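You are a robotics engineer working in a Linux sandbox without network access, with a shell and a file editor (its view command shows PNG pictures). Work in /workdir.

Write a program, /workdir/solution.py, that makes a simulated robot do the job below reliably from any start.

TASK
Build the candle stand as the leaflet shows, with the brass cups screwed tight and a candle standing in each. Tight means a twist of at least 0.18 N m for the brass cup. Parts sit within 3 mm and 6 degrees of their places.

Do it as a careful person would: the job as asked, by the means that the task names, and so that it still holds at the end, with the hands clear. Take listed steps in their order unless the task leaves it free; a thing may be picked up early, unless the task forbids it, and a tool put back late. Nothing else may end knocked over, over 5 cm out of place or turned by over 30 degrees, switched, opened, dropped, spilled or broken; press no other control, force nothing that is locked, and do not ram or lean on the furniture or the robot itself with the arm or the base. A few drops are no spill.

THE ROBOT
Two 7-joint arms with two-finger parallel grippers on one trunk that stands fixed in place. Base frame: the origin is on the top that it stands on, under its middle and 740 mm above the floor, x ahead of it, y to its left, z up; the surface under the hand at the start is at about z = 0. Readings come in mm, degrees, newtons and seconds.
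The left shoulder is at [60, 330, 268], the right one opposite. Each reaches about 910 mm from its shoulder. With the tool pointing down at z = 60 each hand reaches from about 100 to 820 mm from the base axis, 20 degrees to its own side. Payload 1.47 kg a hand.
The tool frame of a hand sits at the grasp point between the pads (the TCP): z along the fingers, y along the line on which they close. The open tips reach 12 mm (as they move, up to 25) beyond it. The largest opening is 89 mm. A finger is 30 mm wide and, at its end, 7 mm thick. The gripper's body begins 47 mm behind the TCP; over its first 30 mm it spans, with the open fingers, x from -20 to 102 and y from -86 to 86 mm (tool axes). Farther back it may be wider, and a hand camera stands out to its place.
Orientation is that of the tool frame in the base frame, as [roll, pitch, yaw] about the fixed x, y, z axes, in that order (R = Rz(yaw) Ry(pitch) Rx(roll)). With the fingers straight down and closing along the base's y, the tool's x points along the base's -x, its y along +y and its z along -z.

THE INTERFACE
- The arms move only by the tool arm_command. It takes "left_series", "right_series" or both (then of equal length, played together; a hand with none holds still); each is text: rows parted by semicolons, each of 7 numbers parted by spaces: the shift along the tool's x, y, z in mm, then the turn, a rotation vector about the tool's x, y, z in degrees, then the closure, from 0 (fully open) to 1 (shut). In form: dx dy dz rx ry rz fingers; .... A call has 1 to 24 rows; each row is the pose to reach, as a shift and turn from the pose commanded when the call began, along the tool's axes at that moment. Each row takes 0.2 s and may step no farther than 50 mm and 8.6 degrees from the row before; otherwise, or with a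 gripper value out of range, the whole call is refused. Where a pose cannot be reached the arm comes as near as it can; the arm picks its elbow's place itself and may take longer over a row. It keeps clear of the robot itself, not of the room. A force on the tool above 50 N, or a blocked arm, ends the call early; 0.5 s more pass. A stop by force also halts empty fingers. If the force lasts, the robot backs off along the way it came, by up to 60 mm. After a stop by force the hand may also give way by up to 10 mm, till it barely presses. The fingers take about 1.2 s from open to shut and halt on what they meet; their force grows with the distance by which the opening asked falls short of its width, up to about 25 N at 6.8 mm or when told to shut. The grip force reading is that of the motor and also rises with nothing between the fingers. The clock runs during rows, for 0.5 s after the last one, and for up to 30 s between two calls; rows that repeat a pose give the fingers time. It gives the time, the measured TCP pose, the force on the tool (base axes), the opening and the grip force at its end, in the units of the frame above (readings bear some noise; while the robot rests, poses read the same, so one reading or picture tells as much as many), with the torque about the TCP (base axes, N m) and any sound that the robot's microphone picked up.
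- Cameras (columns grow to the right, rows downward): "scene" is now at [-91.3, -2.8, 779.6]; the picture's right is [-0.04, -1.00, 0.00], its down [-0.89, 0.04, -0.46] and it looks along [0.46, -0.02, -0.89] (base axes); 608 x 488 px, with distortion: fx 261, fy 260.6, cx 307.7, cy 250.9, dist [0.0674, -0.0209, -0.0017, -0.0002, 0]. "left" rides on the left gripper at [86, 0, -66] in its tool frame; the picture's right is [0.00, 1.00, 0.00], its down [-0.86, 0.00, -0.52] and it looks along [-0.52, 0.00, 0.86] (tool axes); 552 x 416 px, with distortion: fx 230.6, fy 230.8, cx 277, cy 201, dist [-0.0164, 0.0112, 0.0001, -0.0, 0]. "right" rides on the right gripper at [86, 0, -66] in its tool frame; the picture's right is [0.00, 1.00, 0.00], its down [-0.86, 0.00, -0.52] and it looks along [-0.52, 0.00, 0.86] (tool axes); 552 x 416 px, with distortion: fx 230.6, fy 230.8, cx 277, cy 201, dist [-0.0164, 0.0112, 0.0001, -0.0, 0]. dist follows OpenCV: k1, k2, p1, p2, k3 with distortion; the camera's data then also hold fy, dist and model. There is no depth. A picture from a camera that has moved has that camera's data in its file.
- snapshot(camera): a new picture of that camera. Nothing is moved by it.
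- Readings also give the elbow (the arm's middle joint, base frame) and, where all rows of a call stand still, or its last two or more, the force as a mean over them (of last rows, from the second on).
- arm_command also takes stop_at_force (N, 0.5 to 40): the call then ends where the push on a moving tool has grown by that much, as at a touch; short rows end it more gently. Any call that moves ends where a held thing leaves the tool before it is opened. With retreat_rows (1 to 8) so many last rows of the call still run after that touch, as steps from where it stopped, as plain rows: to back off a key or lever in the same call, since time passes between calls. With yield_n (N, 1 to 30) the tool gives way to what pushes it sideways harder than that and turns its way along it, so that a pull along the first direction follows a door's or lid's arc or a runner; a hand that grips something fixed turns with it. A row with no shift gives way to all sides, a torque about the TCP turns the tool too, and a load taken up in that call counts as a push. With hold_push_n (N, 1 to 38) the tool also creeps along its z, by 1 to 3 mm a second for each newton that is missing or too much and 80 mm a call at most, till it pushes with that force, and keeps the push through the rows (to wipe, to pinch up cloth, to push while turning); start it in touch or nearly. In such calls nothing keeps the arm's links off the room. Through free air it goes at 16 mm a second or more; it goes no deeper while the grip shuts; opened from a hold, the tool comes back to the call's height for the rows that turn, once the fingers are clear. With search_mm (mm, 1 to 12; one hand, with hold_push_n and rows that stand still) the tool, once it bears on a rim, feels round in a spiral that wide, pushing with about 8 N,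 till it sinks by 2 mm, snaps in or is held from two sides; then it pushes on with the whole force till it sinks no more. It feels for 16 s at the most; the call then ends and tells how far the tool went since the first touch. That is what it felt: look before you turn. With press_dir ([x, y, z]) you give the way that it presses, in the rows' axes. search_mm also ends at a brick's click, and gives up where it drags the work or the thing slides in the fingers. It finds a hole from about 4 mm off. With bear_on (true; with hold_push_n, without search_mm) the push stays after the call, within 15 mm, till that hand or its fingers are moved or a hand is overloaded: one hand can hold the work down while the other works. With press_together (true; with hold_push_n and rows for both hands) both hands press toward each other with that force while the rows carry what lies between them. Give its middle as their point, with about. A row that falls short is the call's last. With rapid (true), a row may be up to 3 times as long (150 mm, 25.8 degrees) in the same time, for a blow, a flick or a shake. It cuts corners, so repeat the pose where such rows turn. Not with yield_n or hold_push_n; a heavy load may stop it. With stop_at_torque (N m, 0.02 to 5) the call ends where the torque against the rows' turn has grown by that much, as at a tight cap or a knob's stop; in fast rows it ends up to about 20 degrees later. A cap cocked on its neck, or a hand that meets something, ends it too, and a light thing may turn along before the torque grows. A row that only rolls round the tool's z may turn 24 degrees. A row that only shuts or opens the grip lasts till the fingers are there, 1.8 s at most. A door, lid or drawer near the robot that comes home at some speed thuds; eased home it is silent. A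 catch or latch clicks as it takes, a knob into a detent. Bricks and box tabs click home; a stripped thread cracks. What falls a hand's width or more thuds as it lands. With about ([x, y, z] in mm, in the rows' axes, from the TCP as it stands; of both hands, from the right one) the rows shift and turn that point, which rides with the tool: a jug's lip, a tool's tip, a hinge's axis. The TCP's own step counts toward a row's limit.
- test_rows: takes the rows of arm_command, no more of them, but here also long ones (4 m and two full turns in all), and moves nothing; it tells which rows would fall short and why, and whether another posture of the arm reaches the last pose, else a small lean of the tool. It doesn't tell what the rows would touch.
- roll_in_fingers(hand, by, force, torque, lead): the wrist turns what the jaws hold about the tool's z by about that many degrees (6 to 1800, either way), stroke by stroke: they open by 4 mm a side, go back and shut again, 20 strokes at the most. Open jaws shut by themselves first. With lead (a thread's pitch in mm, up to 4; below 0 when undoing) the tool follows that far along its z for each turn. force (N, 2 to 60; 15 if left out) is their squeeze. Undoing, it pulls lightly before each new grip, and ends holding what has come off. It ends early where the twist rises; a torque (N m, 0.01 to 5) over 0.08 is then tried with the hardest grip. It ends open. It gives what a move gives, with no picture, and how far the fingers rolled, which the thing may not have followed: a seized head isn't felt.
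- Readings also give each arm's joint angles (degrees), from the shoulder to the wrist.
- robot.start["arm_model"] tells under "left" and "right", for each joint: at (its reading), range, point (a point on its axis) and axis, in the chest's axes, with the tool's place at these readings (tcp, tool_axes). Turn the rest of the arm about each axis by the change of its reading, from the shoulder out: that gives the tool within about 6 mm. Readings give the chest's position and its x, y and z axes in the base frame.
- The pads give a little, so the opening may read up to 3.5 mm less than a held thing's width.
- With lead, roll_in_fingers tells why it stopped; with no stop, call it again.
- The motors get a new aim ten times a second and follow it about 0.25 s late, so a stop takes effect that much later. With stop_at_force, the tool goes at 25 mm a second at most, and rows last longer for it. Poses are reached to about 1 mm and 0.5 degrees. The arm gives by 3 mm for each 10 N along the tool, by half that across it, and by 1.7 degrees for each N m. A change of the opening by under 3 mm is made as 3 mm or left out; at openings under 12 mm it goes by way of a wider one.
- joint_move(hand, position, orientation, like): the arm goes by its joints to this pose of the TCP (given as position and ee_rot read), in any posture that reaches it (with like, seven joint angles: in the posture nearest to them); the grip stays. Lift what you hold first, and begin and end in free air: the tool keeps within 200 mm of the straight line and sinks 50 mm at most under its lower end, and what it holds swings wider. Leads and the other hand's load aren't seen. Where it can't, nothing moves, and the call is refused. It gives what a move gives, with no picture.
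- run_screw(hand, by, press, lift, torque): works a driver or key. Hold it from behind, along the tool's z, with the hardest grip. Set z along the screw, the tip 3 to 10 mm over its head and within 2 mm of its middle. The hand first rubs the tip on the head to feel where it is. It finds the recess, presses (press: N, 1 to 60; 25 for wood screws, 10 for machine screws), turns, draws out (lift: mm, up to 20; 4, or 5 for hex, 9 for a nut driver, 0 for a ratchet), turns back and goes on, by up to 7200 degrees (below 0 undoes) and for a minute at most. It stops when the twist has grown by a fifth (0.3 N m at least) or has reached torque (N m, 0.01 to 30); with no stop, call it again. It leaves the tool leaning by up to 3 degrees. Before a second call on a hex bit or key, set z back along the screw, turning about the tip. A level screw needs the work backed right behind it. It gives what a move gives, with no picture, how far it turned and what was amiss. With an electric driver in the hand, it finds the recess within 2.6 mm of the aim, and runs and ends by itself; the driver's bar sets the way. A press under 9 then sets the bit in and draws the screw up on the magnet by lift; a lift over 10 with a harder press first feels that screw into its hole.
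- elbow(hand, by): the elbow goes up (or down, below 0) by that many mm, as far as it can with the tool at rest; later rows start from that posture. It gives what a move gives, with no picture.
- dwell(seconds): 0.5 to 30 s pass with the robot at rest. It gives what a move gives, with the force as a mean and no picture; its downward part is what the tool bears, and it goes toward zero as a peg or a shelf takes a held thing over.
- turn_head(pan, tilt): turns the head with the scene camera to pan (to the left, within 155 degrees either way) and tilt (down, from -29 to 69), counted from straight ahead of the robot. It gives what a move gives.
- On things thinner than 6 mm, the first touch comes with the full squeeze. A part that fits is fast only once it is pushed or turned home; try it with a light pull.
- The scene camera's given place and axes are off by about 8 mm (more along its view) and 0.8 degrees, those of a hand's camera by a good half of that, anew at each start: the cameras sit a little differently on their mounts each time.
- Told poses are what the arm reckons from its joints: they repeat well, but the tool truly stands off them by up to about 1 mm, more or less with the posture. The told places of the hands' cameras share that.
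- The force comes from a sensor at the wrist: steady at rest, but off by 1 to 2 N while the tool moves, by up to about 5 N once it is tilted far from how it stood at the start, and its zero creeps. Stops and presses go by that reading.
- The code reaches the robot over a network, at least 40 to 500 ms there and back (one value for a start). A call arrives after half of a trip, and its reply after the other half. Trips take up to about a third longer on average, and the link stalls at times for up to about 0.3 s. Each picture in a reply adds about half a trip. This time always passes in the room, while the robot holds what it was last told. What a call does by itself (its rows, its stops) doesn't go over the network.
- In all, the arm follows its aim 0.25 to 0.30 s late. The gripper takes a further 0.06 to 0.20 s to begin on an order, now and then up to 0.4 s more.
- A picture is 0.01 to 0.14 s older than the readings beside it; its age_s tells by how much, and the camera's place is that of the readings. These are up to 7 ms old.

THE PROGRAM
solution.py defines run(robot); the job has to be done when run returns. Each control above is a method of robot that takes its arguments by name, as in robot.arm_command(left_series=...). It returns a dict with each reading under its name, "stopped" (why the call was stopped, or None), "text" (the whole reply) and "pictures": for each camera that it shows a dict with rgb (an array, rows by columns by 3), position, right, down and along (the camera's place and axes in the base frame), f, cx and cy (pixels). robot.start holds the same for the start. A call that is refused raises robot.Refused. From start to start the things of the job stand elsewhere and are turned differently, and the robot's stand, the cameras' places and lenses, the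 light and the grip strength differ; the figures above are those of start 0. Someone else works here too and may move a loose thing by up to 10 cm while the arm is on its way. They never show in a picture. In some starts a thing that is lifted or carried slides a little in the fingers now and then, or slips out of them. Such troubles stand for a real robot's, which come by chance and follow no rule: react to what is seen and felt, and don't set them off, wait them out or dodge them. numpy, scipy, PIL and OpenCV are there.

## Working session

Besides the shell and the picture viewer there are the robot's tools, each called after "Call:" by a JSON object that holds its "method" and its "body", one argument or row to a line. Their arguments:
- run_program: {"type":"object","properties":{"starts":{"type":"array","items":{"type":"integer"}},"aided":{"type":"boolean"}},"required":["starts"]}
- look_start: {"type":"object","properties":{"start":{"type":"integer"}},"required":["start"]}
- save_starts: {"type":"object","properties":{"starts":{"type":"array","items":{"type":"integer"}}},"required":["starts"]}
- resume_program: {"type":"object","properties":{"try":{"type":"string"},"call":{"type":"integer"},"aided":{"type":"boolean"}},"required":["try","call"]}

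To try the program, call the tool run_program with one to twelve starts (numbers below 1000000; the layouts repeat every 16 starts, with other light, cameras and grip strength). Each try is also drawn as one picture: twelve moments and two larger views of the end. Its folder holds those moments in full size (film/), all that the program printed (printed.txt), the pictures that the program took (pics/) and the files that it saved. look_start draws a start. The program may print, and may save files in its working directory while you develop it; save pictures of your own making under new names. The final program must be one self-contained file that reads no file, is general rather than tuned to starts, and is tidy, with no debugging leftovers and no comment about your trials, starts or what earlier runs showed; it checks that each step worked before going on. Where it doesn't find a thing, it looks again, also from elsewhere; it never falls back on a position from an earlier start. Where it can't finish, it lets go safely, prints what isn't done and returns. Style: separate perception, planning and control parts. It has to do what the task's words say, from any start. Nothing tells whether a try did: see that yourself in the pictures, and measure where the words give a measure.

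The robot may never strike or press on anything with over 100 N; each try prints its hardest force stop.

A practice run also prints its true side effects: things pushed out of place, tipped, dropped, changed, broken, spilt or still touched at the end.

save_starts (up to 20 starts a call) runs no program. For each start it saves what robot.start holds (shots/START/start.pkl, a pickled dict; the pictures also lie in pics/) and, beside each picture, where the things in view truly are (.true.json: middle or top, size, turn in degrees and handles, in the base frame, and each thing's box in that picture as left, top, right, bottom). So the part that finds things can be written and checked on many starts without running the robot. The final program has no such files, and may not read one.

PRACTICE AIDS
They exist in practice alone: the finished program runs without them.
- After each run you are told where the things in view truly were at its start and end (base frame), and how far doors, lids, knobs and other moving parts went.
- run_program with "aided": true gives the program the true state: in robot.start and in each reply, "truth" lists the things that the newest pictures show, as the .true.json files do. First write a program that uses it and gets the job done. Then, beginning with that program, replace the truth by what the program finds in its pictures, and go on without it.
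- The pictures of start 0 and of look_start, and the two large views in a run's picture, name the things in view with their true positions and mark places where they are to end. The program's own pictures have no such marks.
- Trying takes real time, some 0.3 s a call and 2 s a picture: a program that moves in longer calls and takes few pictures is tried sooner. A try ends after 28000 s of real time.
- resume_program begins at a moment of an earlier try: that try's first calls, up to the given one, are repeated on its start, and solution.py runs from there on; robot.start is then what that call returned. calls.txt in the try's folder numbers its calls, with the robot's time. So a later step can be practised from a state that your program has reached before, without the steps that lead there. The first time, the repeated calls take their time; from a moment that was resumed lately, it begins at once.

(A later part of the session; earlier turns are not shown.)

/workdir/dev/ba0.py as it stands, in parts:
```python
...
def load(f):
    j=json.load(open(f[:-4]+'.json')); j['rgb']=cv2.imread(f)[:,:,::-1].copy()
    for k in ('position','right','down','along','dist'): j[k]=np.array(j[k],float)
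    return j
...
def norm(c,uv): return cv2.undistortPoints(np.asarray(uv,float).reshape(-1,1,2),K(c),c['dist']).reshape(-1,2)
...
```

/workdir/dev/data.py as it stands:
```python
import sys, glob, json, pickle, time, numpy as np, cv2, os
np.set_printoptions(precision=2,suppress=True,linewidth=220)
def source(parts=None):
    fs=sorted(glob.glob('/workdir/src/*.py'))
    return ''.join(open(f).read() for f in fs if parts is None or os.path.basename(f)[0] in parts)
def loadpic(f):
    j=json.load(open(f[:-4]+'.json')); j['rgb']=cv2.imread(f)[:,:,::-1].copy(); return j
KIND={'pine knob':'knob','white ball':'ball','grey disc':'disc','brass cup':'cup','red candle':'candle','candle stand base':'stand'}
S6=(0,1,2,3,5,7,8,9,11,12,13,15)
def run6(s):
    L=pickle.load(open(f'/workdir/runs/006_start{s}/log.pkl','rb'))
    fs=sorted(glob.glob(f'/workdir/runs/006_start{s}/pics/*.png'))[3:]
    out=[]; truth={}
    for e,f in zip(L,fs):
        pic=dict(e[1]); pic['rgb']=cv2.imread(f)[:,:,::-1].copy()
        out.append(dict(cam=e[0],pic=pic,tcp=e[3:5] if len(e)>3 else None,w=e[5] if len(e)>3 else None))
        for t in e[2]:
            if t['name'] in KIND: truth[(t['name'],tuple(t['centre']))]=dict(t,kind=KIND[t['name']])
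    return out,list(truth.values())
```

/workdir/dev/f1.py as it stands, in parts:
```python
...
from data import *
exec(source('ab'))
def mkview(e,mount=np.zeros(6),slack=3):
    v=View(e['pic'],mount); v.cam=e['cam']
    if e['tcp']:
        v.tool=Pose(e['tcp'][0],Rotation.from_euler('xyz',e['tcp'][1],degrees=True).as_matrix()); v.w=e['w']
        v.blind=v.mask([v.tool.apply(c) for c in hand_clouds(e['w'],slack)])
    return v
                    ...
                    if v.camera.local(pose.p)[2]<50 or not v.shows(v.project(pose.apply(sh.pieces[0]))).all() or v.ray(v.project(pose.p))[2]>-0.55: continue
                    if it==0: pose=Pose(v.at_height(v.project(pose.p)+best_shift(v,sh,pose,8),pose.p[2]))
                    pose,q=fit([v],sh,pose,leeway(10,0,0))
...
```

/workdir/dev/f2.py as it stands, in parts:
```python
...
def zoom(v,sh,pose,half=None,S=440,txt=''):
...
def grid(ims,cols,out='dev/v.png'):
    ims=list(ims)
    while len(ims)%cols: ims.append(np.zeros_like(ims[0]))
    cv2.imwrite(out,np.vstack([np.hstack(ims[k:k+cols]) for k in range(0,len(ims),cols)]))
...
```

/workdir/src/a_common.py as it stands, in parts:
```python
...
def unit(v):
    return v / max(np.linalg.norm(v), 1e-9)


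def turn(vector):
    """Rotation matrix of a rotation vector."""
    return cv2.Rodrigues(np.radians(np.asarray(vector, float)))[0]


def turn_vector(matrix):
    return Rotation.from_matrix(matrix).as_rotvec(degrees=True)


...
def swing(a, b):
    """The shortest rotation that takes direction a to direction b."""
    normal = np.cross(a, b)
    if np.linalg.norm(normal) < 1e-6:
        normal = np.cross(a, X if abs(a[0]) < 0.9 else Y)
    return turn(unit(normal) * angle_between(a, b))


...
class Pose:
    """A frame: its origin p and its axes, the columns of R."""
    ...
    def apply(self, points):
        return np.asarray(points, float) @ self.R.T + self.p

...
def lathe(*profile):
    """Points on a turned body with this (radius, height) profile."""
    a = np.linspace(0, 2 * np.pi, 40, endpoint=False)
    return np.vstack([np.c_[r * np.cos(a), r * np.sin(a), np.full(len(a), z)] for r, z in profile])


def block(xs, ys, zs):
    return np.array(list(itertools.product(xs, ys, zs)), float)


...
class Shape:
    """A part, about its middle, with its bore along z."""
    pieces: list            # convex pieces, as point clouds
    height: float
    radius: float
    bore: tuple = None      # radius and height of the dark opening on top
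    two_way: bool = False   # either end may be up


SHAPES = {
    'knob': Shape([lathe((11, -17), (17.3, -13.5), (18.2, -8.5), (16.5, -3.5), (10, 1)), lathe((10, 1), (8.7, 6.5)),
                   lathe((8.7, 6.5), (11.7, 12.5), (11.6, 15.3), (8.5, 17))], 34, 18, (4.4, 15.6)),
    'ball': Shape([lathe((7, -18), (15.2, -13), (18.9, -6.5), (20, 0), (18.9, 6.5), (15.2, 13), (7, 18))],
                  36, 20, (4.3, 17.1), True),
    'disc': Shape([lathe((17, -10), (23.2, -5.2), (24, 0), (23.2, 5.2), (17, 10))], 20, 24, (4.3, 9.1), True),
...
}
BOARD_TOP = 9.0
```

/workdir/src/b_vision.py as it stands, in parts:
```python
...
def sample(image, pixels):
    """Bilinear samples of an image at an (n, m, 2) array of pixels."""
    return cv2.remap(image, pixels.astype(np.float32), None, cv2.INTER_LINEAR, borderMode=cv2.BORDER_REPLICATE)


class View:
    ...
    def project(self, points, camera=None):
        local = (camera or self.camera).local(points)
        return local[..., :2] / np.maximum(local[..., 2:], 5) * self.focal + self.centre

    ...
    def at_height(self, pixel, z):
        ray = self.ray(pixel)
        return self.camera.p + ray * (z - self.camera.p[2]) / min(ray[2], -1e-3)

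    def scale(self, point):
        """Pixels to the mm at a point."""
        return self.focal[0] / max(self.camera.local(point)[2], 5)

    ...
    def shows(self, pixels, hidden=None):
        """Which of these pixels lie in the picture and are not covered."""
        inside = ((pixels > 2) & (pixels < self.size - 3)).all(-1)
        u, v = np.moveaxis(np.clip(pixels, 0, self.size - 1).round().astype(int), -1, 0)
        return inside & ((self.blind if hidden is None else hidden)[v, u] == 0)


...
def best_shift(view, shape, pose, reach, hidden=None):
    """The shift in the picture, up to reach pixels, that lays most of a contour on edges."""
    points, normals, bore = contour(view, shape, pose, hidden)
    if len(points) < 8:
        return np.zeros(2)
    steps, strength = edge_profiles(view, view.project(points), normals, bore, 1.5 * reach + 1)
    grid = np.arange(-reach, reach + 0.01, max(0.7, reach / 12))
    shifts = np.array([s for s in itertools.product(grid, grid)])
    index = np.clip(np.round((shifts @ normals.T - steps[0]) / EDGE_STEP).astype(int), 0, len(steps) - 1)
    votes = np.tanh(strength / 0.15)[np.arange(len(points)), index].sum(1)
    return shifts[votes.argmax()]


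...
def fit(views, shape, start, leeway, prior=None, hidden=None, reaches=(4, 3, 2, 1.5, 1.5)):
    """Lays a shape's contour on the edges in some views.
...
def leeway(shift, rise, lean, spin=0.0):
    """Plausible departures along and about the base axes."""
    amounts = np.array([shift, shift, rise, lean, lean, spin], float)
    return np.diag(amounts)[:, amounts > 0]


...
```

View /workdir/dev/v.png

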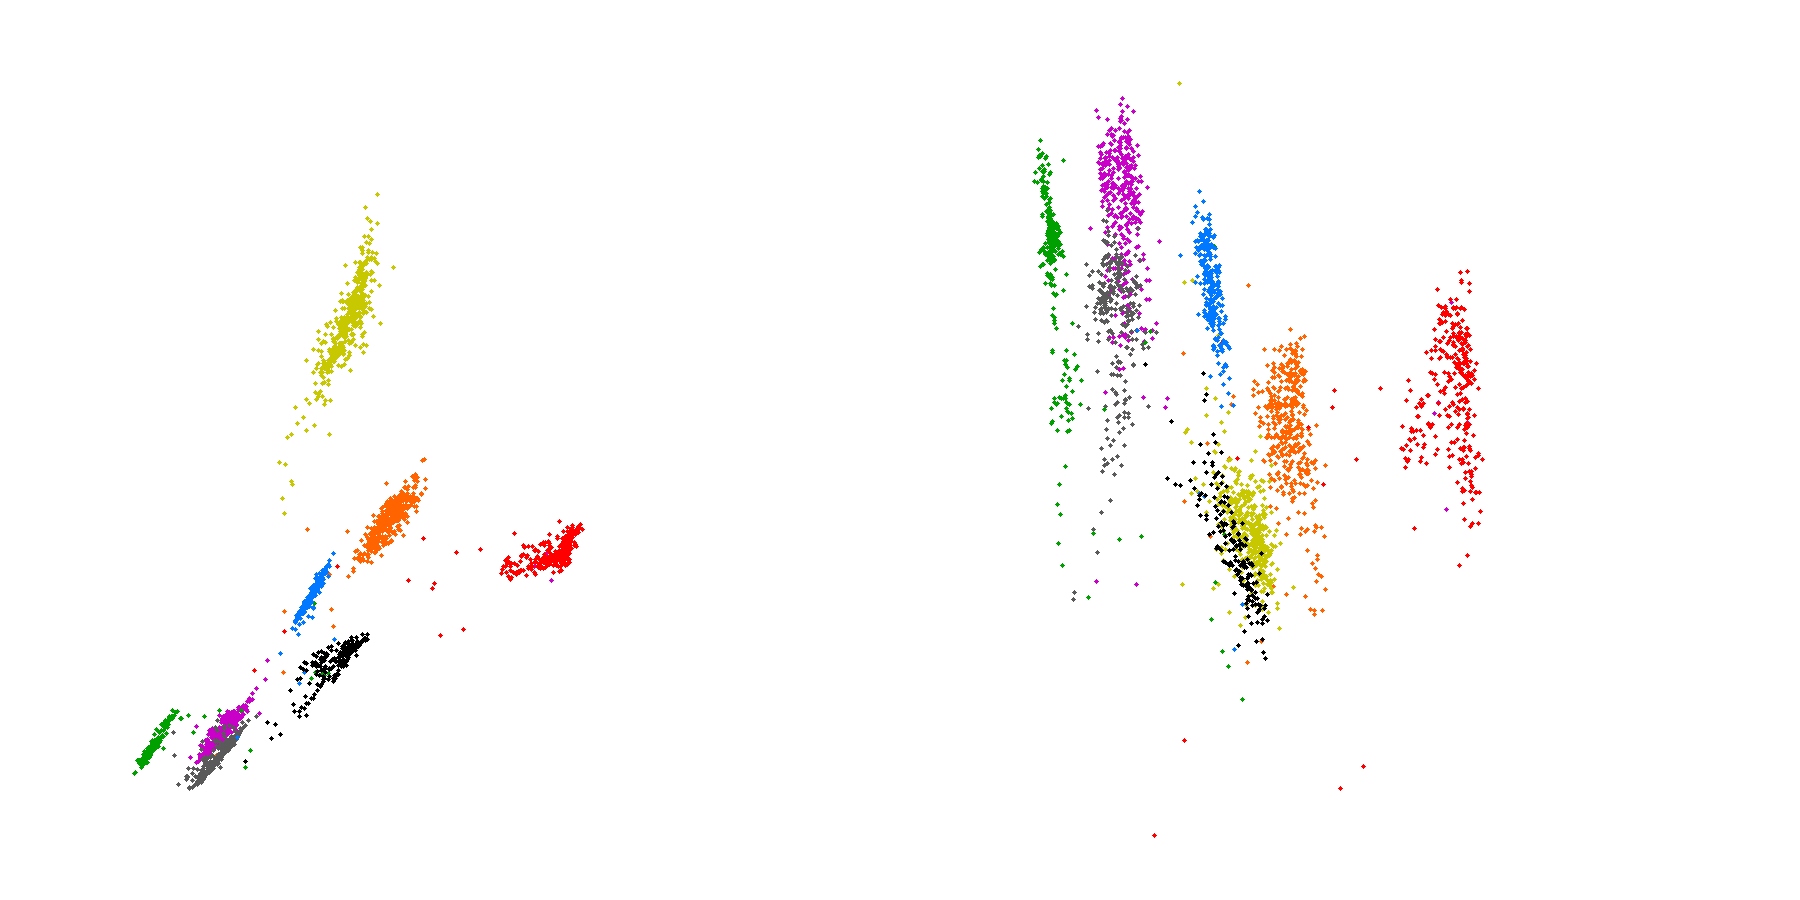

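```bash
cd /workdir; python3 - <<'E'
s=open('src/a_common.py').read()
s=s.replace('''    two_way: bool = False   # either end may be up
''','''    two_way: bool = False   # either end may be up

    def __post_init__(self):
        self.cloud = np.vstack(self.pieces)
''')
s=s.replace('''BOARD_TOP = 9.0
''','''BOARD_TOP = 9.0

# The stand's frame lies in the middle of the base's top face, with x along the row of rods.
BASE_SIZE = np.array([150.0, 42.5, 28.0])
ROD_SPOTS = (-100.0, 0.0, 100.0)
ROD_LENGTHS = (79.0, 119.0, 79.0)
BASE = Shape([np.vstack([block((-149, 149), (-41.5, 41.5), (0,)), block((-150, 150), (-41.5, 41.5), (-1.5, -27.5)),
                         block((-149, 149), (-42.5, 42.5), (-1.5, -27.5))])], 28, 156)
RODS = [Shape([lathe((3.9, 0), (3.9, length - 2), (2.3, length)) + X * x], length, 4)
        for x, length in zip(ROD_SPOTS, ROD_LENGTHS)]
''')
open('src/a_common.py','w').write(s)
E
cat > src/c_detect.py <<'E'


# Redness and yellowness of each paint against the green board, and their spread across and along the
# direction in which the colour of the light shifts them.
PAINTS = {
    'board': ((0.0, 0.01), 0.035, 0.09), 'table': ((0.36, 0.38), 0.04, 0.07), 'grey': ((0.15, 0.02), 0.04, 0.10),
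    'knob': ((0.54, 0.59), 0.06, 0.09), 'cup': ((0.44, 1.05), 0.14, 0.20), 'candle': ((0.88, 0.49), 0.11, 0.11),
    'base': ((0.40, 0.20), 0.06, 0.07),
}
PAINT_OF = {'knob': 'knob', 'ball': 'grey', 'disc': 'grey', 'cup': 'cup', 'candle': 'candle'}
LIGHT_AXES = np.array([[0.8, 0.6], [-0.6, 0.8]], np.float32)


def board_tint(views):
    """The colour in which a camera shows the board, the greenest large thing in its pictures."""
    colours = np.vstack([v.colour[v.blind == 0][::7] for v in views])
    colours = colours[colours[:, 0] > np.percentile(colours[:, 0], 20), 1:]
    across = colours @ LIGHT_AXES[:, 0]
    return np.median(colours[across < np.percentile(across, 6) + 0.035], axis=0)


def classify(view, tint):
    """Gives a view its paints: for each, the likelihood that a pixel has it."""
    chroma = cv2.GaussianBlur(view.colour, (0, 0), 0.6)[..., 1:] - tint
    across, along = cv2.split(chroma.astype(np.float32) @ LIGHT_AXES)
    fits = {}
    for name, (mean, narrow, wide) in PAINTS.items():
        a, b = map(float, np.array(mean) @ LIGHT_AXES)
        fits[name] = (1 + (((across - a) / narrow) ** 2 + ((along - b) / wide) ** 2) / 5) ** -3.5
    total = sum(fits.values()) + 1e-3
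    view.paint = {name: value / total for name, value in fits.items()}


CELL = 4.0
GRID = np.stack(np.meshgrid(np.arange(-200, 900, CELL), np.arange(-860, 760, CELL), indexing='ij'), -1)


def top_view(view, image, z):
    """An image laid on the ground plan at height z, and the cells that the view shows."""
    points = np.dstack([GRID, np.full(GRID.shape[:2], z)])
    pixels = view.project(points)
    steep = np.linalg.norm(GRID - view.camera.p[:2], axis=2) < 2.4 * (view.camera.p[2] - z)
    seen = view.shows(pixels) & steep & (view.camera.local(points)[..., 2] > 20)
    return sample(image, pixels) * seen, seen.astype(np.float32)


def fused_top_view(views, paints, z):
    """For each cell, the sum over the views of the likelihood of these paints, and the number of views."""
    layers = [top_view(v, sum(v.paint[name] for name in paints), z) for v in views]
    return sum(cover for cover, _ in layers), sum(seen for _, seen in layers)


def annulus(inner, outer):
    n = int(outer / CELL)
    r = np.hypot(*np.mgrid[-n:n + 1, -n:n + 1]) * CELL
    kernel = ((r >= inner) & (r <= outer)).astype(np.float32)
    return kernel / kernel.sum()


def peaks(score, least, apart):
    """Ground plan places where a score peaks, best first."""
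    found = []
    cells = np.argwhere((score >= cv2.dilate(score, np.ones((3, 3)))) & (score > least))
    for i, j in sorted(cells, key=lambda c: -score[c[0], c[1]]):
        if all(np.linalg.norm(GRID[i, j] - other) > apart for other in found):
            found.append(GRID[i, j])
    return found


def blobs(view, paint):
    """Places on the ground plan that show a patch of this paint about as large as a bead."""
    cover, seen = top_view(view, view.paint[paint], 22.0)
    core, ring = annulus(0, 17), annulus(32, 42)
    around = cv2.filter2D(cover, -1, ring) / (cv2.filter2D(seen, -1, ring) + 0.05)
    return peaks(cv2.filter2D(cover, -1, core) - around, 0.33, 30)


def upright_candles(views):
    """Places on the ground plan where a candle stands in the rack."""
    layers = [fused_top_view(views, ['candle'], z) for z in (40.0, 60.0, 80.0, 100.0, 116.0)]
    shares = [cover / np.maximum(seen, 1) for cover, seen in layers]
    return peaks(cv2.GaussianBlur(np.prod(shares, axis=0) ** 0.2, (0, 0), 1.3), 0.4, 35)


@dataclass
class Board:
    """The work board: its middle and its half sizes."""
    pose: Pose
    half: np.ndarray

    def inside(self, xy):
        """How far within the board's edge these places lie; below 0 outside."""
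        local = (np.asarray(xy)[..., :2] - self.pose.p[:2]) @ self.pose.R[:2, :2]
        return (self.half - np.abs(local)).min(-1)

    def ground(self, xy):
        return BOARD_TOP * (self.inside(xy) > 0)

    def resting(self, shape, xy, R=np.eye(3)):
        """The pose in which a shape at this place and turn touches the board or the table."""
        points = shape.cloud @ R.T
        return Pose([xy[0], xy[1], np.max(self.ground(points[:, :2] + xy[:2]) - points[:, 2])], R)


def largest_patch(mask):
    count, labels, stats, _ = cv2.connectedComponentsWithStats(mask.astype(np.uint8))
    if count < 2:
        return np.zeros((0, 2), np.float32)
    return GRID[labels == 1 + stats[1:, cv2.CC_STAT_AREA].argmax()].astype(np.float32)


def rectangle(points, z):
    """The smallest rectangle round some places: its frame, with x along the long side, and its half sizes."""
    centre, size, angle = cv2.minAreaRect(points)
    return Pose([*centre, z], turn(Z * (angle + 90 * (size[1] > size[0])))), np.sort(size)[::-1] / 2 + CELL / 3


def find_board(views):
    cover, seen = fused_top_view(views, ['board'], BOARD_TOP)
    green = cv2.morphologyEx((cover > 0.35 * seen + 0.2).astype(np.uint8), cv2.MORPH_OPEN, np.ones((4, 4)))
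    patch = largest_patch(green)
    return Board(*rectangle(patch, BOARD_TOP)) if len(patch) > 2000 else None


@dataclass
class Room:
    """What stands round the table: walls at its far and right edges, and the leaflet leaning back."""
    far: float
    right: float
    left: float
    leaflet: tuple      # x of its front foot, and the y that it spans


def find_room(views, board):
    """Takes whatever does not look like the table or the board for a wall or the leaflet."""
    layers = [top_view(v, v.paint['board'] + v.paint['table'], 0.0)[0] for v in views]
    bare = np.max([cv2.GaussianBlur(layer, (0, 0), 1.0) for layer in layers], axis=0) > 0.6
    bare = cv2.morphologyEx(bare.astype(np.uint8), cv2.MORPH_OPEN, np.ones((5, 5))) | (board.inside(GRID) > -8)
    patch = largest_patch(bare)
    xs, ys = GRID[:, 0, 0], GRID[0, :, 1]
    beside = patch[np.abs(patch[:, 0] - board.pose.p[0]) < 150]
    far, right, left = np.percentile(patch[:, 0], 99.7), *np.percentile(beside[:, 1], [0.3, 99.7])
    beyond = (bare == 0) & (xs > board.pose.p[0])[:, None]
    front = np.where(beyond.any(0), xs[beyond.argmax(0)], xs[-1])
    near = (front < board.pose.p[0] + board.half[1] + 90) & (np.abs(ys - board.pose.p[1]) < board.half[0] - 100)
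    if near.sum() < 10:
        return Room(far, right, left, (far, 0.0, 0.0))
    return Room(far, right, left, (np.percentile(front[near], 15) - CELL, ys[near].min(), ys[near].max()))


def paint_share(views, paint, shape, pose, hidden=None):
    """How much of a shape's picture has this paint."""
    total = count = 0.0
    for view, mask in zip(views, hidden or [None] * len(views)):
        inner = pose.apply(np.vstack([piece.mean(0) + (piece[::3] - piece.mean(0)) * k
                                      for piece in shape.pieces for k in (0.45, 0.8)]))
        pixels = view.project(inner)
        seen = view.shows(pixels, mask)
        total += sample(view.paint[paint], pixels[None])[0, seen].sum()
        count += seen.sum()
    return total / max(count, 20)


def bore_direction(view, centre, hidden=None):
    """The direction from a ball's middle to the dark spot on it, and how dark that spot is."""
    shape = SHAPES['ball']
    size = shape.bore[0] * view.scale(centre)
    light = view.colour[..., 0]
    dark = cv2.GaussianBlur(light, (0, 0), 1.3 * size) - cv2.GaussianBlur(light, (0, 0), 0.45 * size)
    toward = swing(Z, unit(view.camera.p - centre))
    u, v = np.mgrid[-1:1:51j, -1:1:51j].reshape(2, -1)
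    front = u * u + v * v < 0.8
    ways = np.c_[u, v, np.sqrt(np.abs(1 - u * u - v * v))][front] @ toward.T
    pixels = view.project(centre + shape.bore[1] * ways)
    depth = sample(dark, pixels[None])[0] * view.shows(pixels, hidden)
    return ways[depth.argmax()], float(depth.max())


@dataclass
class Sighting:
    kind: str
    pose: Pose
    quality: float


def appraise(views, kind, start, room_to_move, prior=None, hidden=None):
    """Fits a part and rates the fit by its edges and its paint."""
    shape = SHAPES[kind]
    pose, support = fit(views, shape, start, room_to_move, prior, hidden)
    if shape.two_way and pose.axis[2] < 0:
        pose = pose @ Pose(R=turn(180 * X))
    share = paint_share(views, PAINT_OF[kind], shape, pose, hidden)
    return Sighting(kind, Pose(pose.p, swing(Z, pose.axis)), support * min(1.0, share / 0.6))


def centred(view, shape, pose, reach, hidden=None):
    """A pose moved over the ground, by up to about reach mm, to where the contour fits best."""
    shift, votes = best_shift(view, shape, pose, max(3.0, reach * view.scale(pose.p)), hidden)
    return Pose(view.at_height(view.project(pose.p) + shift, pose.p[2]), pose.R), votes


def leaning_axes(kind):
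    """Directions in which a part's axis may come to rest."""
    leans = {'knob': (35, 70, 100, 180), 'cup': (55, 85, 110, 180), 'disc': (24,), 'candle': (90,)}[kind]
    return [turn(Z * heading) @ turn(Y * lean) @ Z for lean in leans
            for heading in (range(0, 360, 15 if kind == 'candle' else 30) if lean < 180 else (0,))]


def examine(views, kind, xy, board):
    """The pose of a loose part of this kind at about xy: upright if that explains the views, else any."""
    shape, view = SHAPES[kind], views[0]
    found = []
    if kind != 'candle':
        start, _ = centred(view, shape, Pose([xy[0], xy[1], board.ground(xy) + shape.height / 2]), 12)
        start = Pose(view.at_height(view.project(start.p), board.ground(start.p) + shape.height / 2))
        found.append(appraise(views, kind, start, leeway(10, 0.6, 0)))
    if kind == 'ball':
        centre = found[0].pose.p
        axis, depth = max((bore_direction(v, centre) for v in views), key=lambda spot: spot[1])
        if depth < 0.12:
            sights = [unit(centre - v.camera.p) for v in views]
            axis = unit(np.cross(sights[0], Z))
        starts = [Pose(centre, swing(Z, axis))]
    elif found and found[0].quality > 0.8:
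        starts = [found[0].pose]
    else:
        tries = [centred(view, shape, board.resting(shape, xy, swing(Z, axis)), 14) for axis in leaning_axes(kind)]
        starts = [pose for pose, _ in sorted(tries, key=lambda t: -t[1])[:3]] + [s.pose for s in found]
    leaning = [appraise(views, kind, s, leeway(10, 2.0, 15), board.resting(shape, s.p, s.R)) for s in starts]
    best = max(leaning, key=lambda s: s.quality)
    if found and (best.pose.tilt < 8 or found[0].quality > best.quality + 0.03 and kind != 'ball'):
        return found[0]
    return best


def find_parts(view, board, wanted, kinds=('knob', 'ball', 'disc', 'cup')):
    """The loose parts that a view shows at the places that wanted(xy) accepts."""
    found = []
    for paint in sorted({PAINT_OF[kind] for kind in kinds}):
        for xy in filter(wanted, blobs(view, paint)):
            best = max((examine([view], kind, xy, board) for kind in SHAPES if PAINT_OF[kind] == paint),
                       key=lambda s: s.quality)
            if best.quality > 0.45 and best.kind in kinds:
                found.append(best)
    return found


def find_base(views):
    """The stand's frame, from the dark patch that its base makes."""
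    cover, seen = fused_top_view(views, ['base'], BOARD_TOP + BASE_SIZE[2])
    dark = cv2.morphologyEx((cover > 0.45 * seen + 0.1).astype(np.uint8), cv2.MORPH_OPEN, np.ones((4, 4)))
    patch = largest_patch(cv2.morphologyEx(dark, cv2.MORPH_CLOSE, np.ones((9, 9))))
    if len(patch) < 500:
        return None, 0.0
    start, _ = rectangle(patch, BOARD_TOP + BASE_SIZE[2])
    rough, _ = fit(views, BASE, start, leeway(20, 2, 1, 8), reaches=(12, 9, 6, 4))
    return fit(views, BASE, rough, leeway(20, 5, 5, 8))
E
python3 - <<'E'
s=open('/workdir/src/b_vision.py').read()
s=s.replace('''        return np.zeros(2)
    steps, strength''','''        return np.zeros(2), 0.0
    steps, strength''').replace('''[np.arange(len(points)), index].sum(1)
    return shifts[votes.argmax()]''','''[np.arange(len(points)), index].mean(1)
    return shifts[votes.argmax()], float(votes.max())''').replace("shifts = np.array([s for s in itertools.product(grid, grid)])","shifts = np.stack(np.meshgrid(grid, grid), -1).reshape(-1, 2)")
open('/workdir/src/b_vision.py','w').write(s)
s=open('/workdir/dev/f1.py').read()
s=s.replace("source('ab')","source('abc')").replace("best_shift(v,sh,pose,8)","best_shift(v,sh,pose,8)[0]")
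open('/workdir/dev/f1.py','w').write(s)
E
cat > dev/f5.py <<'E'
import sys; sys.path.insert(0,'/workdir/dev')
from f1 import *
HE=pickle.load(open('dev/he.pkl','rb'))
for s in map(int,sys.argv[1:]) if sys.argv[1:] else S6:
    E,T=run6(s); V=[]; t0=time.time()
    for h in ('right','left'):
        W=[mkview(e,HE[s,h],2) for e in E if e['cam']==h]; tint=board_tint(W)
        for v in W: classify(v,tint)
        V+=W
    B=find_board(V); room=find_room(V,B); base,q=find_base(V); st=[t for t in T if t['kind']=='stand'][0]
    print(s,'board',B.pose.p,turn_vector(B.pose.R)[2].round(1),B.half,room.far,room.right,room.left,np.array(room.leaflet))
    print('  base',base.apply([0,0,45.5])-st['centre'],'tilt %.1f/%d yaw %.1f/%.0f q %.2f'%(base.tilt,st['tilt'],np.degrees(np.arctan2(base.R[1,0],base.R[0,0]))%180,st['yaw']%180,q),'candles',np.array(upright_candles(V)).ravel(),'%.1fs'%(time.time()-t0))
    t0=time.time(); hits={k:[] for k in range(len(T))}; false=[]
    ok=lambda xy: room.right<xy[1]<room.left and -120<xy[0]<room.far and not (xy[0]>room.leaflet[0] and room.leaflet[1]<xy[1]<room.leaflet[2])
    for i,v in enumerate(V):
        for f in find_parts(v,B,ok):
            d=[np.linalg.norm(f.pose.p-t['centre']) if t['kind']==f.kind else 1e3 for t in T]; k=int(np.argmin(d))
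            if d[k]<12: hits[k].append((d[k],f.pose.tilt,f.quality))
            else: false.append(f'{i}:{f.kind}{f.pose.p.round().astype(int)}T{f.pose.tilt:.0f}q{f.quality:.2f}')
    for k,t in enumerate(T):
        if t['kind'] in('stand','candle'): continue
        a=np.array(hits[k]).reshape(-1,3)
        if len(a)<4 or t['tilt'] or a[:,1].max()>0: print('  ',t['kind'],t['centre'],t['tilt'],'n',len(a),'tilts',a[:,1].round().astype(int),'err %.1f q %.2f'%((np.median(a[:,0]),np.median(a[:,2])) if len(a) else (0,0)))
    print('   false',*false,'%.1fs'%(time.time()-t0))
E
python3 dev/f5.py 0 1 3 9
```

```text
0 board [394.  36.   9.] 90.0 [449.33 175.33] 784.0 -592.0 588.0 [ 580. -184.  240.]
  base [-6.75 -0.03 -0.85] tilt 6.5/0 yaw 89.1/89 q 0.65 candles [ 508. -260.  508. -200.  508. -316.] 2.3s
   knob [441.0, 206.0, 26.0] 0 n 11 tilts [35  9  0  0  0  0  0  0  0  0  0] err 0.9 q 0.96
   knob [375.0, 378.0, 26.0] 0 n 10 tilts [  0   9   0   0   0   0   0 101   0   0] err 1.1 q 0.96
   disc [204.0, -231.0, 16.0] 24 n 11 tilts [33 30 23 26 24 24 23 32 24 29 26] err 3.2 q 0.92
   ball [375.0, -365.0, 27.0] 0 n 10 tilts [ 0  0  0  0  0  0  0  0  0 89] err 1.3 q 1.00
   disc [279.0, 242.0, 19.0] 0 n 11 tilts [20  0 24 22  0  0 11 11  0 12 22] err 2.5 q 0.76
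   knob [163.0, -64.0, 17.0] 0 n 9 tilts [  0   0   0   0   0   0   0   0 103] err 1.1 q 0.94
   ball [112.0, 86.0, 19.0] 38 n 7 tilts [38 33 37 38 37 38 38] err 0.8 q 0.89
   cup [423.0, 137.0, 27.0] 0 n 11 tilts [122   0 105  82   0   0   0   0 114   0   0] err 1.3 q 0.90
   cup [485.0, 97.0, 27.0] 0 n 11 tilts [133   8   0   0   0   0   0   0   0   0   0] err 1.0 q 0.85
   cup [513.0, 184.0, 27.0] 0 n 10 tilts [122  10   0   0   0   0   0 111   0   0] err 1.1 q 0.85
   false 0:disc[ 108 -356   16]T33q0.53 0:disc[ 111 -303   16]T38q0.52 0:disc[ 66 267  16]T28q0.50 0:ball[  81 -372   20]T88q0.53 0:ball[  76 -288   20]T75q0.58 1:ball[105 348  19]T39q0.89 1:ball[ 26 -32  20]T85q0.49 1:ball[  62 -280   19]T27q0.89 1:disc[253 483  21]T33q0.59 2:ball[103 288  20]T76q0.48 2:disc[ 66 271  16]T40q0.49 2:disc[ -54 -273   16]T25q0.63 2:disc[ 107 -295   16]T38q0.46 2:disc[ 21 -30  16]T33q0.73 3:disc[106  98  10]T13q0.70 3:disc[324 172  25]T19q0.54 3:disc[ 108 -357   16]T51q0.51 3:disc[ 53 270  16]T29q0.49 3:disc[298 471  25]T23q0.55 3:disc[275 172  25]T17q0.56 3:disc[326 167  25]T13q0.54 4:ball[666 294  19]T34q0.63 4:disc[666 296  16]T23q0.52 6:disc[ 272 -591   16]T31q0.46 6:ball[40 16 20]T90q0.92 6:disc[269 163  25]T35q0.47 8:disc[ 115 -286   16]T29q0.52 8:disc[  69 -262   16]T30q0.52 8:disc[109 304  16]T38q0.51 8:disc[112 357  16]T31q0.50 8:knob[168 -53  21]T66q0.94 9:disc[  68 -590   16]T32q0.46 10:disc[  72 -268   16]T46q0.48 10:disc[23 32 16]T40q0.62 11:disc[109 356  16]T41q0.51 11:ball[ 112 -320   20]T87q0.48 11:disc[  70 -259   16]T35q0.54 11:disc[  68 -260   15]T34q0.55 11:disc[ 112 -316   16]T35q0.54 11:disc[ 768 -352   16]T21q0.47 11:disc[ -51 -298   16]T26q0.67 12:disc[577  83  16]T33q0.46 14:ball[106 360  20]T86q0.68 14:ball[106 360  20]T87q0.68 14:disc[ 208 -207   18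]T35q0.63 15:disc[110 352  16]T35q0.81 15:ball[-12 386  19]T11q0.58 15:ball[283 245  29]T85q0.80 12.4s
1 board [340. -22.   9.] 90.0 [447.33 177.33] 732.0 -640.0 540.0 [ 532. -236.  192.]
  base [-5.92 -1.06 -2.12] tilt 9.3/5 yaw 72.6/73 q 0.77 candles [ 456. -312.  456. -252.  456. -372.] 1.7s
   ball [431.0, -128.0, 27.0] 0 n 13 tilts [ 0  0  0  0  0  0  0  0 89  0  0  0 87] err 0.5 q 0.99
   knob [352.0, 239.0, 26.0] 0 n 10 tilts [  0  35   0   0   0 173   0   0   0   0] err 1.2 q 0.98
   disc [243.0, -316.0, 19.0] 0 n 10 tilts [ 0 21  9 14  0 23  0  0  0  0] err 1.5 q 0.78
   ball [393.0, -270.0, 27.0] 0 n 11 tilts [ 0  0  0  0  0  0  0  0  0 31  0] err 0.3 q 1.00
   disc [223.0, 361.0, 19.0] 0 n 9 tilts [23 14 19  0  0  0  0  0  0] err 2.0 q 0.80
   knob [-22.0, 102.0, 17.0] 0 n 6 tilts [59 41  0 41  0 21] err 6.9 q 0.92
   cup [374.0, 80.0, 27.0] 0 n 11 tilts [109   0   0   0  75   0   0   0   0   0 107] err 1.2 q 0.81
   cup [419.0, 192.0, 27.0] 0 n 12 tilts [119 115 110 113   0 121   0   0   0   0   0   0] err 1.3 q 0.89
   cup [433.0, -26.0, 27.0] 0 n 14 tilts [  0   0   0 109   0   0   0 113   0   0   8 104   0   0] err 1.0 q 0.84
   false 0:disc[-93 309  16]T28q0.56 0:disc[ 54 265  16]T36q0.51 0:disc[ 110 -302   16]T31q0.55 0:disc[ 108 -357   16]T37q0.55 0:ball[  80 -372   20]T86q0.55 0:ball[-33 342  19]T89q0.50 0:disc[206  62  25]T26q0.52 0:disc[215 119  19]T18q0.51 0:disc[-100 -454   16]T25q0.45 1:ball[  58 -281   20]T90q0.58 1:ball[ -31 -331   20]T88q0.51 1:ball[106 348  20]T38q0.63 1:ball[-18  37  20]T62q0.57 1:disc[-22 -26  16]T30q0.48 1:ball[-24 452  20]T90q0.50 2:disc[ -99 -102   16]T35q0.64 2:ball[ 40 289  20]T89q0.50 2:disc[111 287  16]T30q0.49 2:disc[ 111 -306   16]T33q0.45 3:disc[202 146  25]T23q0.48 3:disc[ 107 -355   16]T49q0.52 3:disc[ -97 -248   16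]T36q0.46 3:disc[ 55 268  16]T35q0.50 3:disc[255 418  24]T22q0.55 4:disc[201 152  25]T28q0.48 4:disc[209  80  25]T41q0.59 4:ball[627 261  20]T76q0.54 6:disc[  84 -283   16]T38q1.00 8:disc[ 113 -294   16]T26q0.51 8:disc[109 303  16]T38q0.52 8:disc[110 356  16]T37q0.48 8:disc[  51 -276   16]T36q0.52 8:ball[ 78 371  20]T72q0.53 8:ball[ 84 288  20]T87q0.56 9:ball[33 23 20]T89q0.49 9:disc[  20 -640   16]T29q0.56 9:ball[ 30 -24  20]T84q0.70 9:disc[ 14 -30  16]T21q0.52 9:disc[-39  23  16]T34q0.78 10:disc[  65 -270   16]T41q0.48 10:ball[-8 30 20]T36q0.49 10:disc[22 31 16]T37q0.76 11:disc[ -27 -340   16]T34q0.65 11:disc[ 112 -295   16]T28q0.48 11:disc[  63 -264   16]T38q0.57 11:ball[ 109 -327   20]T89q0.46 11.1s
3 board [392. -20.   9.] 90.0 [449.33 173.33] 784.0 -641.672 528.0 [ 580. -236.  192.]
  base [-1.36 -7.21 -2.08] tilt 5.8/0 yaw 172.3/173 q 0.61 candles [ 508. -312.  508. -372.  508. -252.] 1.7s
   knob [349.0, 187.0, 26.0] 0 n 10 tilts [ 0 34  0  0  0  0  0  0  0  0] err 1.0 q 0.96
   knob [375.0, 292.0, 26.0] 0 n 10 tilts [  0  12   0   0 172   0   0 170   0   0] err 1.1 q 0.91
   disc [205.0, -354.0, 17.0] 29 n 8 tilts [33 30 30 24 31 33 33 33] err 1.5 q 0.93
   ball [419.0, -403.0, 27.0] 0 n 8 tilts [ 0  0  0  0  0  0  0 90] err 0.5 q 0.99
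   disc [204.0, 47.0, 16.0] 25 n 11 tilts [26 22 27 33 28 27 16 28 26 26 19] err 2.5 q 0.87
   knob [100.0, 43.0, 17.0] 0 n 5 tilts [ 0  0  0  0 88] err 1.0 q 0.89
   ball [303.0, -370.0, 27.0] 0 n 9 tilts [ 0  0  0  0  0  0  0  0 86] err 0.6 q 0.98
   cup [487.0, 115.0, 27.0] 0 n 12 tilts [164   0   0  89   0   0   0   0   0   0   0   0] err 0.9 q 0.85
   cup [377.0, -212.0, 27.0] 0 n 10 tilts [124   0   0   0   0   0 113  10 104  60] err 0.9 q 0.87
   cup [507.0, -84.0, 27.0] 0 n 10 tilts [121   0   0   0 109   0   0   0 115 109] err 1.2 q 0.83
   false 0:disc[ 92 287  16]T29q0.47 0:disc[ 110 -303   16]T32q0.54 0:disc[ 108 -357   16]T34q0.49 0:ball[  84 -372   20]T89q0.49 0:disc[ 109 -303   16]T31q0.53 0:ball[ 49 276  20]T81q0.51 1:ball[ 167 -110   20]T67q0.55 1:disc[ 19 -26  16]T19q0.48 1:ball[30 26 20]T86q0.55 1:disc[ 197 -361   10]T0q0.63 2:disc[ 65 270  16]T39q0.75 2:disc[ 106 -296   16]T29q0.49 2:disc[ 16 -30  16]T37q0.60 2:disc[-49 260  16]T35q0.45 3:disc[ 108 -357   16]T51q0.53 4:disc[638 182  16]T22q0.46 4:ball[741 254  19]T38q0.46 4:ball[666 235  19]T37q0.51 6:disc[  87 -363   16]T23q0.90 6:disc[ 230 -638   16]T29q0.45 7:disc[ 112 -352   16]T37q0.86 8:disc[ -45 -272   16]T30q0.47 8:disc[111 357  16]T34q0.50 9:disc[ 115 -307   16]T28q0.48 9:disc[ -44 -515   16]T29q0.53 9:ball[ 60 279  20]T87q0.79 9:disc[ 425 -397   25]T27q0.72 9:ball[ 30 -25  20]T85q0.49 10:disc[ 109 -290   16]T38q0.60 10:ball[  40 -288   20]T86q0.49 11:ball[ 113 -324   20]T88q0.47 11:disc[  68 -263   15]T33q0.51 12:disc[ 295 -371   25]T20q0.58 12:disc[576  29  16]T23q0.46 14:disc[ 44 -10  16]T31q0.59 14:knob[195 -45  21]T62q0.49 10.2s
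9 board [339.75 -40.39   9.  ] 89.7 [449.8  175.83] 736.0 -641.3199999999999 540.0 [ 532. -324.  192.]
  base [-7.46 -1.31 -2.89] tilt 4.3/0 yaw 109.9/110 q 0.81 candles [ 452. -336.  452. -276.  456. -392.] 1.7s
   ball [337.0, -229.0, 27.0] 0 n 10 tilts [ 0  0  0  0  0  0  0  0  0 90] err 1.1 q 1.00
   knob [306.0, 312.0, 26.0] 0 n 11 tilts [  0  36  13   0   0 169   0   0 166   0   0] err 0.9 q 0.96
   disc [232.0, -450.0, 19.0] 0 n 8 tilts [ 0 21 11 14  0  0 21  0] err 4.7 q 0.73
   ball [600.0, -303.0, 19.0] 80 n 0 tilts [] err 0.0 q 0.00
   disc [195.0, 290.0, 19.0] 0 n 7 tilts [21 20  0  0  0  0  0] err 1.3 q 0.76
   knob [43.0, 233.0, 17.0] 0 n 10 tilts [37  0  0 33  0 27  0  0  0  0] err 2.1 q 0.89
   cup [484.0, -53.0, 27.0] 0 n 12 tilts [120   0   0 110 114   0   0   0   0   0   0  98] err 0.9 q 0.84
   cup [440.0, 40.0, 27.0] 0 n 14 tilts [  0   0   0  99 105   0 104 118   0   0   0   0   0   0] err 1.0 q 0.85
   cup [442.0, -173.0, 27.0] 0 n 12 tilts [129   0   0   0   0   0   0   0   0   0   0   0] err 1.2 q 0.86
   ball [165.0, -419.0, 27.0] 0 n 1 tilts [0] err 11.7 q 0.90
   false 0:ball[ 153 -423   18]T0q0.84 0:disc[-100  254   16]T30q0.56 0:disc[ 112 -310   16]T29q0.52 0:disc[ 106 -358   16]T37q0.50 0:disc[ 54 273  16]T32q0.51 0:disc[113 273  16]T30q0.60 0:disc[ -97 -455   16]T30q0.50 1:ball[ 153 -431   18]T0q0.74 1:disc[40 17 16]T26q0.52 1:ball[ 26 -31  20]T89q0.65 1:disc[-38  30  16]T24q0.63 1:ball[  59 -282   20]T90q0.85 1:ball[103 350  20]T40q0.62 1:disc[-38 -16  16]T25q0.60 1:ball[103 349  20]T39q0.62 2:disc[108 287  16]T29q0.57 2:disc[ 64 271  16]T42q0.48 2:disc[-104 -308   16]T27q0.46 2:disc[ 106 -294   16]T39q0.47 2:disc[  64 -282   16]T31q0.49 3:disc[-98 290  16]T33q0.47 3:disc[ 108 -357   16]T48q0.52 3:disc[-50 365  17]T14q0.54 3:disc[ 61 268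  16]T23q0.52 3:disc[ 52 269  16]T29q0.52 4:disc[192 389  25]T22q0.48 4:ball[299 371  29]T66q0.46 4:disc[609 240  17]T24q0.50 5:ball[ 156 -430   18]T0q0.93 5:disc[ -43 -645   16]T33q0.45 5:disc[  -6 -647   16]T30q0.67 6:ball[ 143 -432   18]T0q0.65 6:disc[190  37  24]T43q0.75 6:disc[170  89  23]T44q0.74 7:ball[ 154 -428   18]T0q0.79 7:disc[  85 -365   17]T32q0.80 8:ball[205 294  28]T19q0.84 8:disc[ -25 -335   16]T29q0.52 8:disc[111 359  16]T37q0.58 8:disc[  58 -268   16]T31q0.57 8:ball[ 76 373  20]T72q0.56 8:ball[ 84 289  20]T87q0.54 9:ball[ 155 -430   18]T0q0.75 9:disc[   7 -643   16]T24q0.48 9:disc[ 73 281  16]T29q0.74 9:disc[ 20 -27  16]T15q0.52 10:disc[ 107 -290   16]T33q0.60 10:disc[  65 -271   16]T40q0.50 10:ball[ 62 280  20]T44q0.53 11:disc[ 225 -467   19]T0q0.99 11:ball[ 155 -435   23]T89q0.96 11:ball[ -43 -351   20]T90q0.74 11:disc[  64 -265   16]T29q0.49 11:disc[ 113 -315   16]T34q0.50 14:disc[ 61 291  10]T0q0.98 10.3s
```

```bash
cd /workdir; cat > dev/f6.py <<'E'
import sys; sys.path.insert(0,'/workdir/dev')
from f2 import *
E,T=run6(0); V=[mkview(e,HE[0,e['cam']],2) for e in E if e['cam']!='scene']
tint=board_tint(V[:8]); [classify(v,tint) for v in V[:8]]; tint=board_tint(V[8:]); [classify(v,tint) for v in V[8:]]
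pose=Pose([306,33,37],turn(Z*89.1))
ims=[]
for i in (1,2,8,9,10,14):
    v=V[i]; im=zoom(v,BASE,pose,S=640,half=170*v.scale(pose.p)); ims.append(im)
cols=dict(knob=(0,100,255),grey=(200,200,200),cup=(0,200,200),candle=(0,0,255),board=(0,160,0),table=(255,120,0),base=(120,0,120))
for i in (1,9,14):
    v=V[i]; im=sum(v.paint[k][...,None]*np.array(c) for k,c in cols.items()).astype(np.uint8)[::-1,::-1]
    ims.append(cv2.resize(im,(640,640)))
grid(ims,3)
E
python3 dev/f6.py
```

```text
(no output)
```

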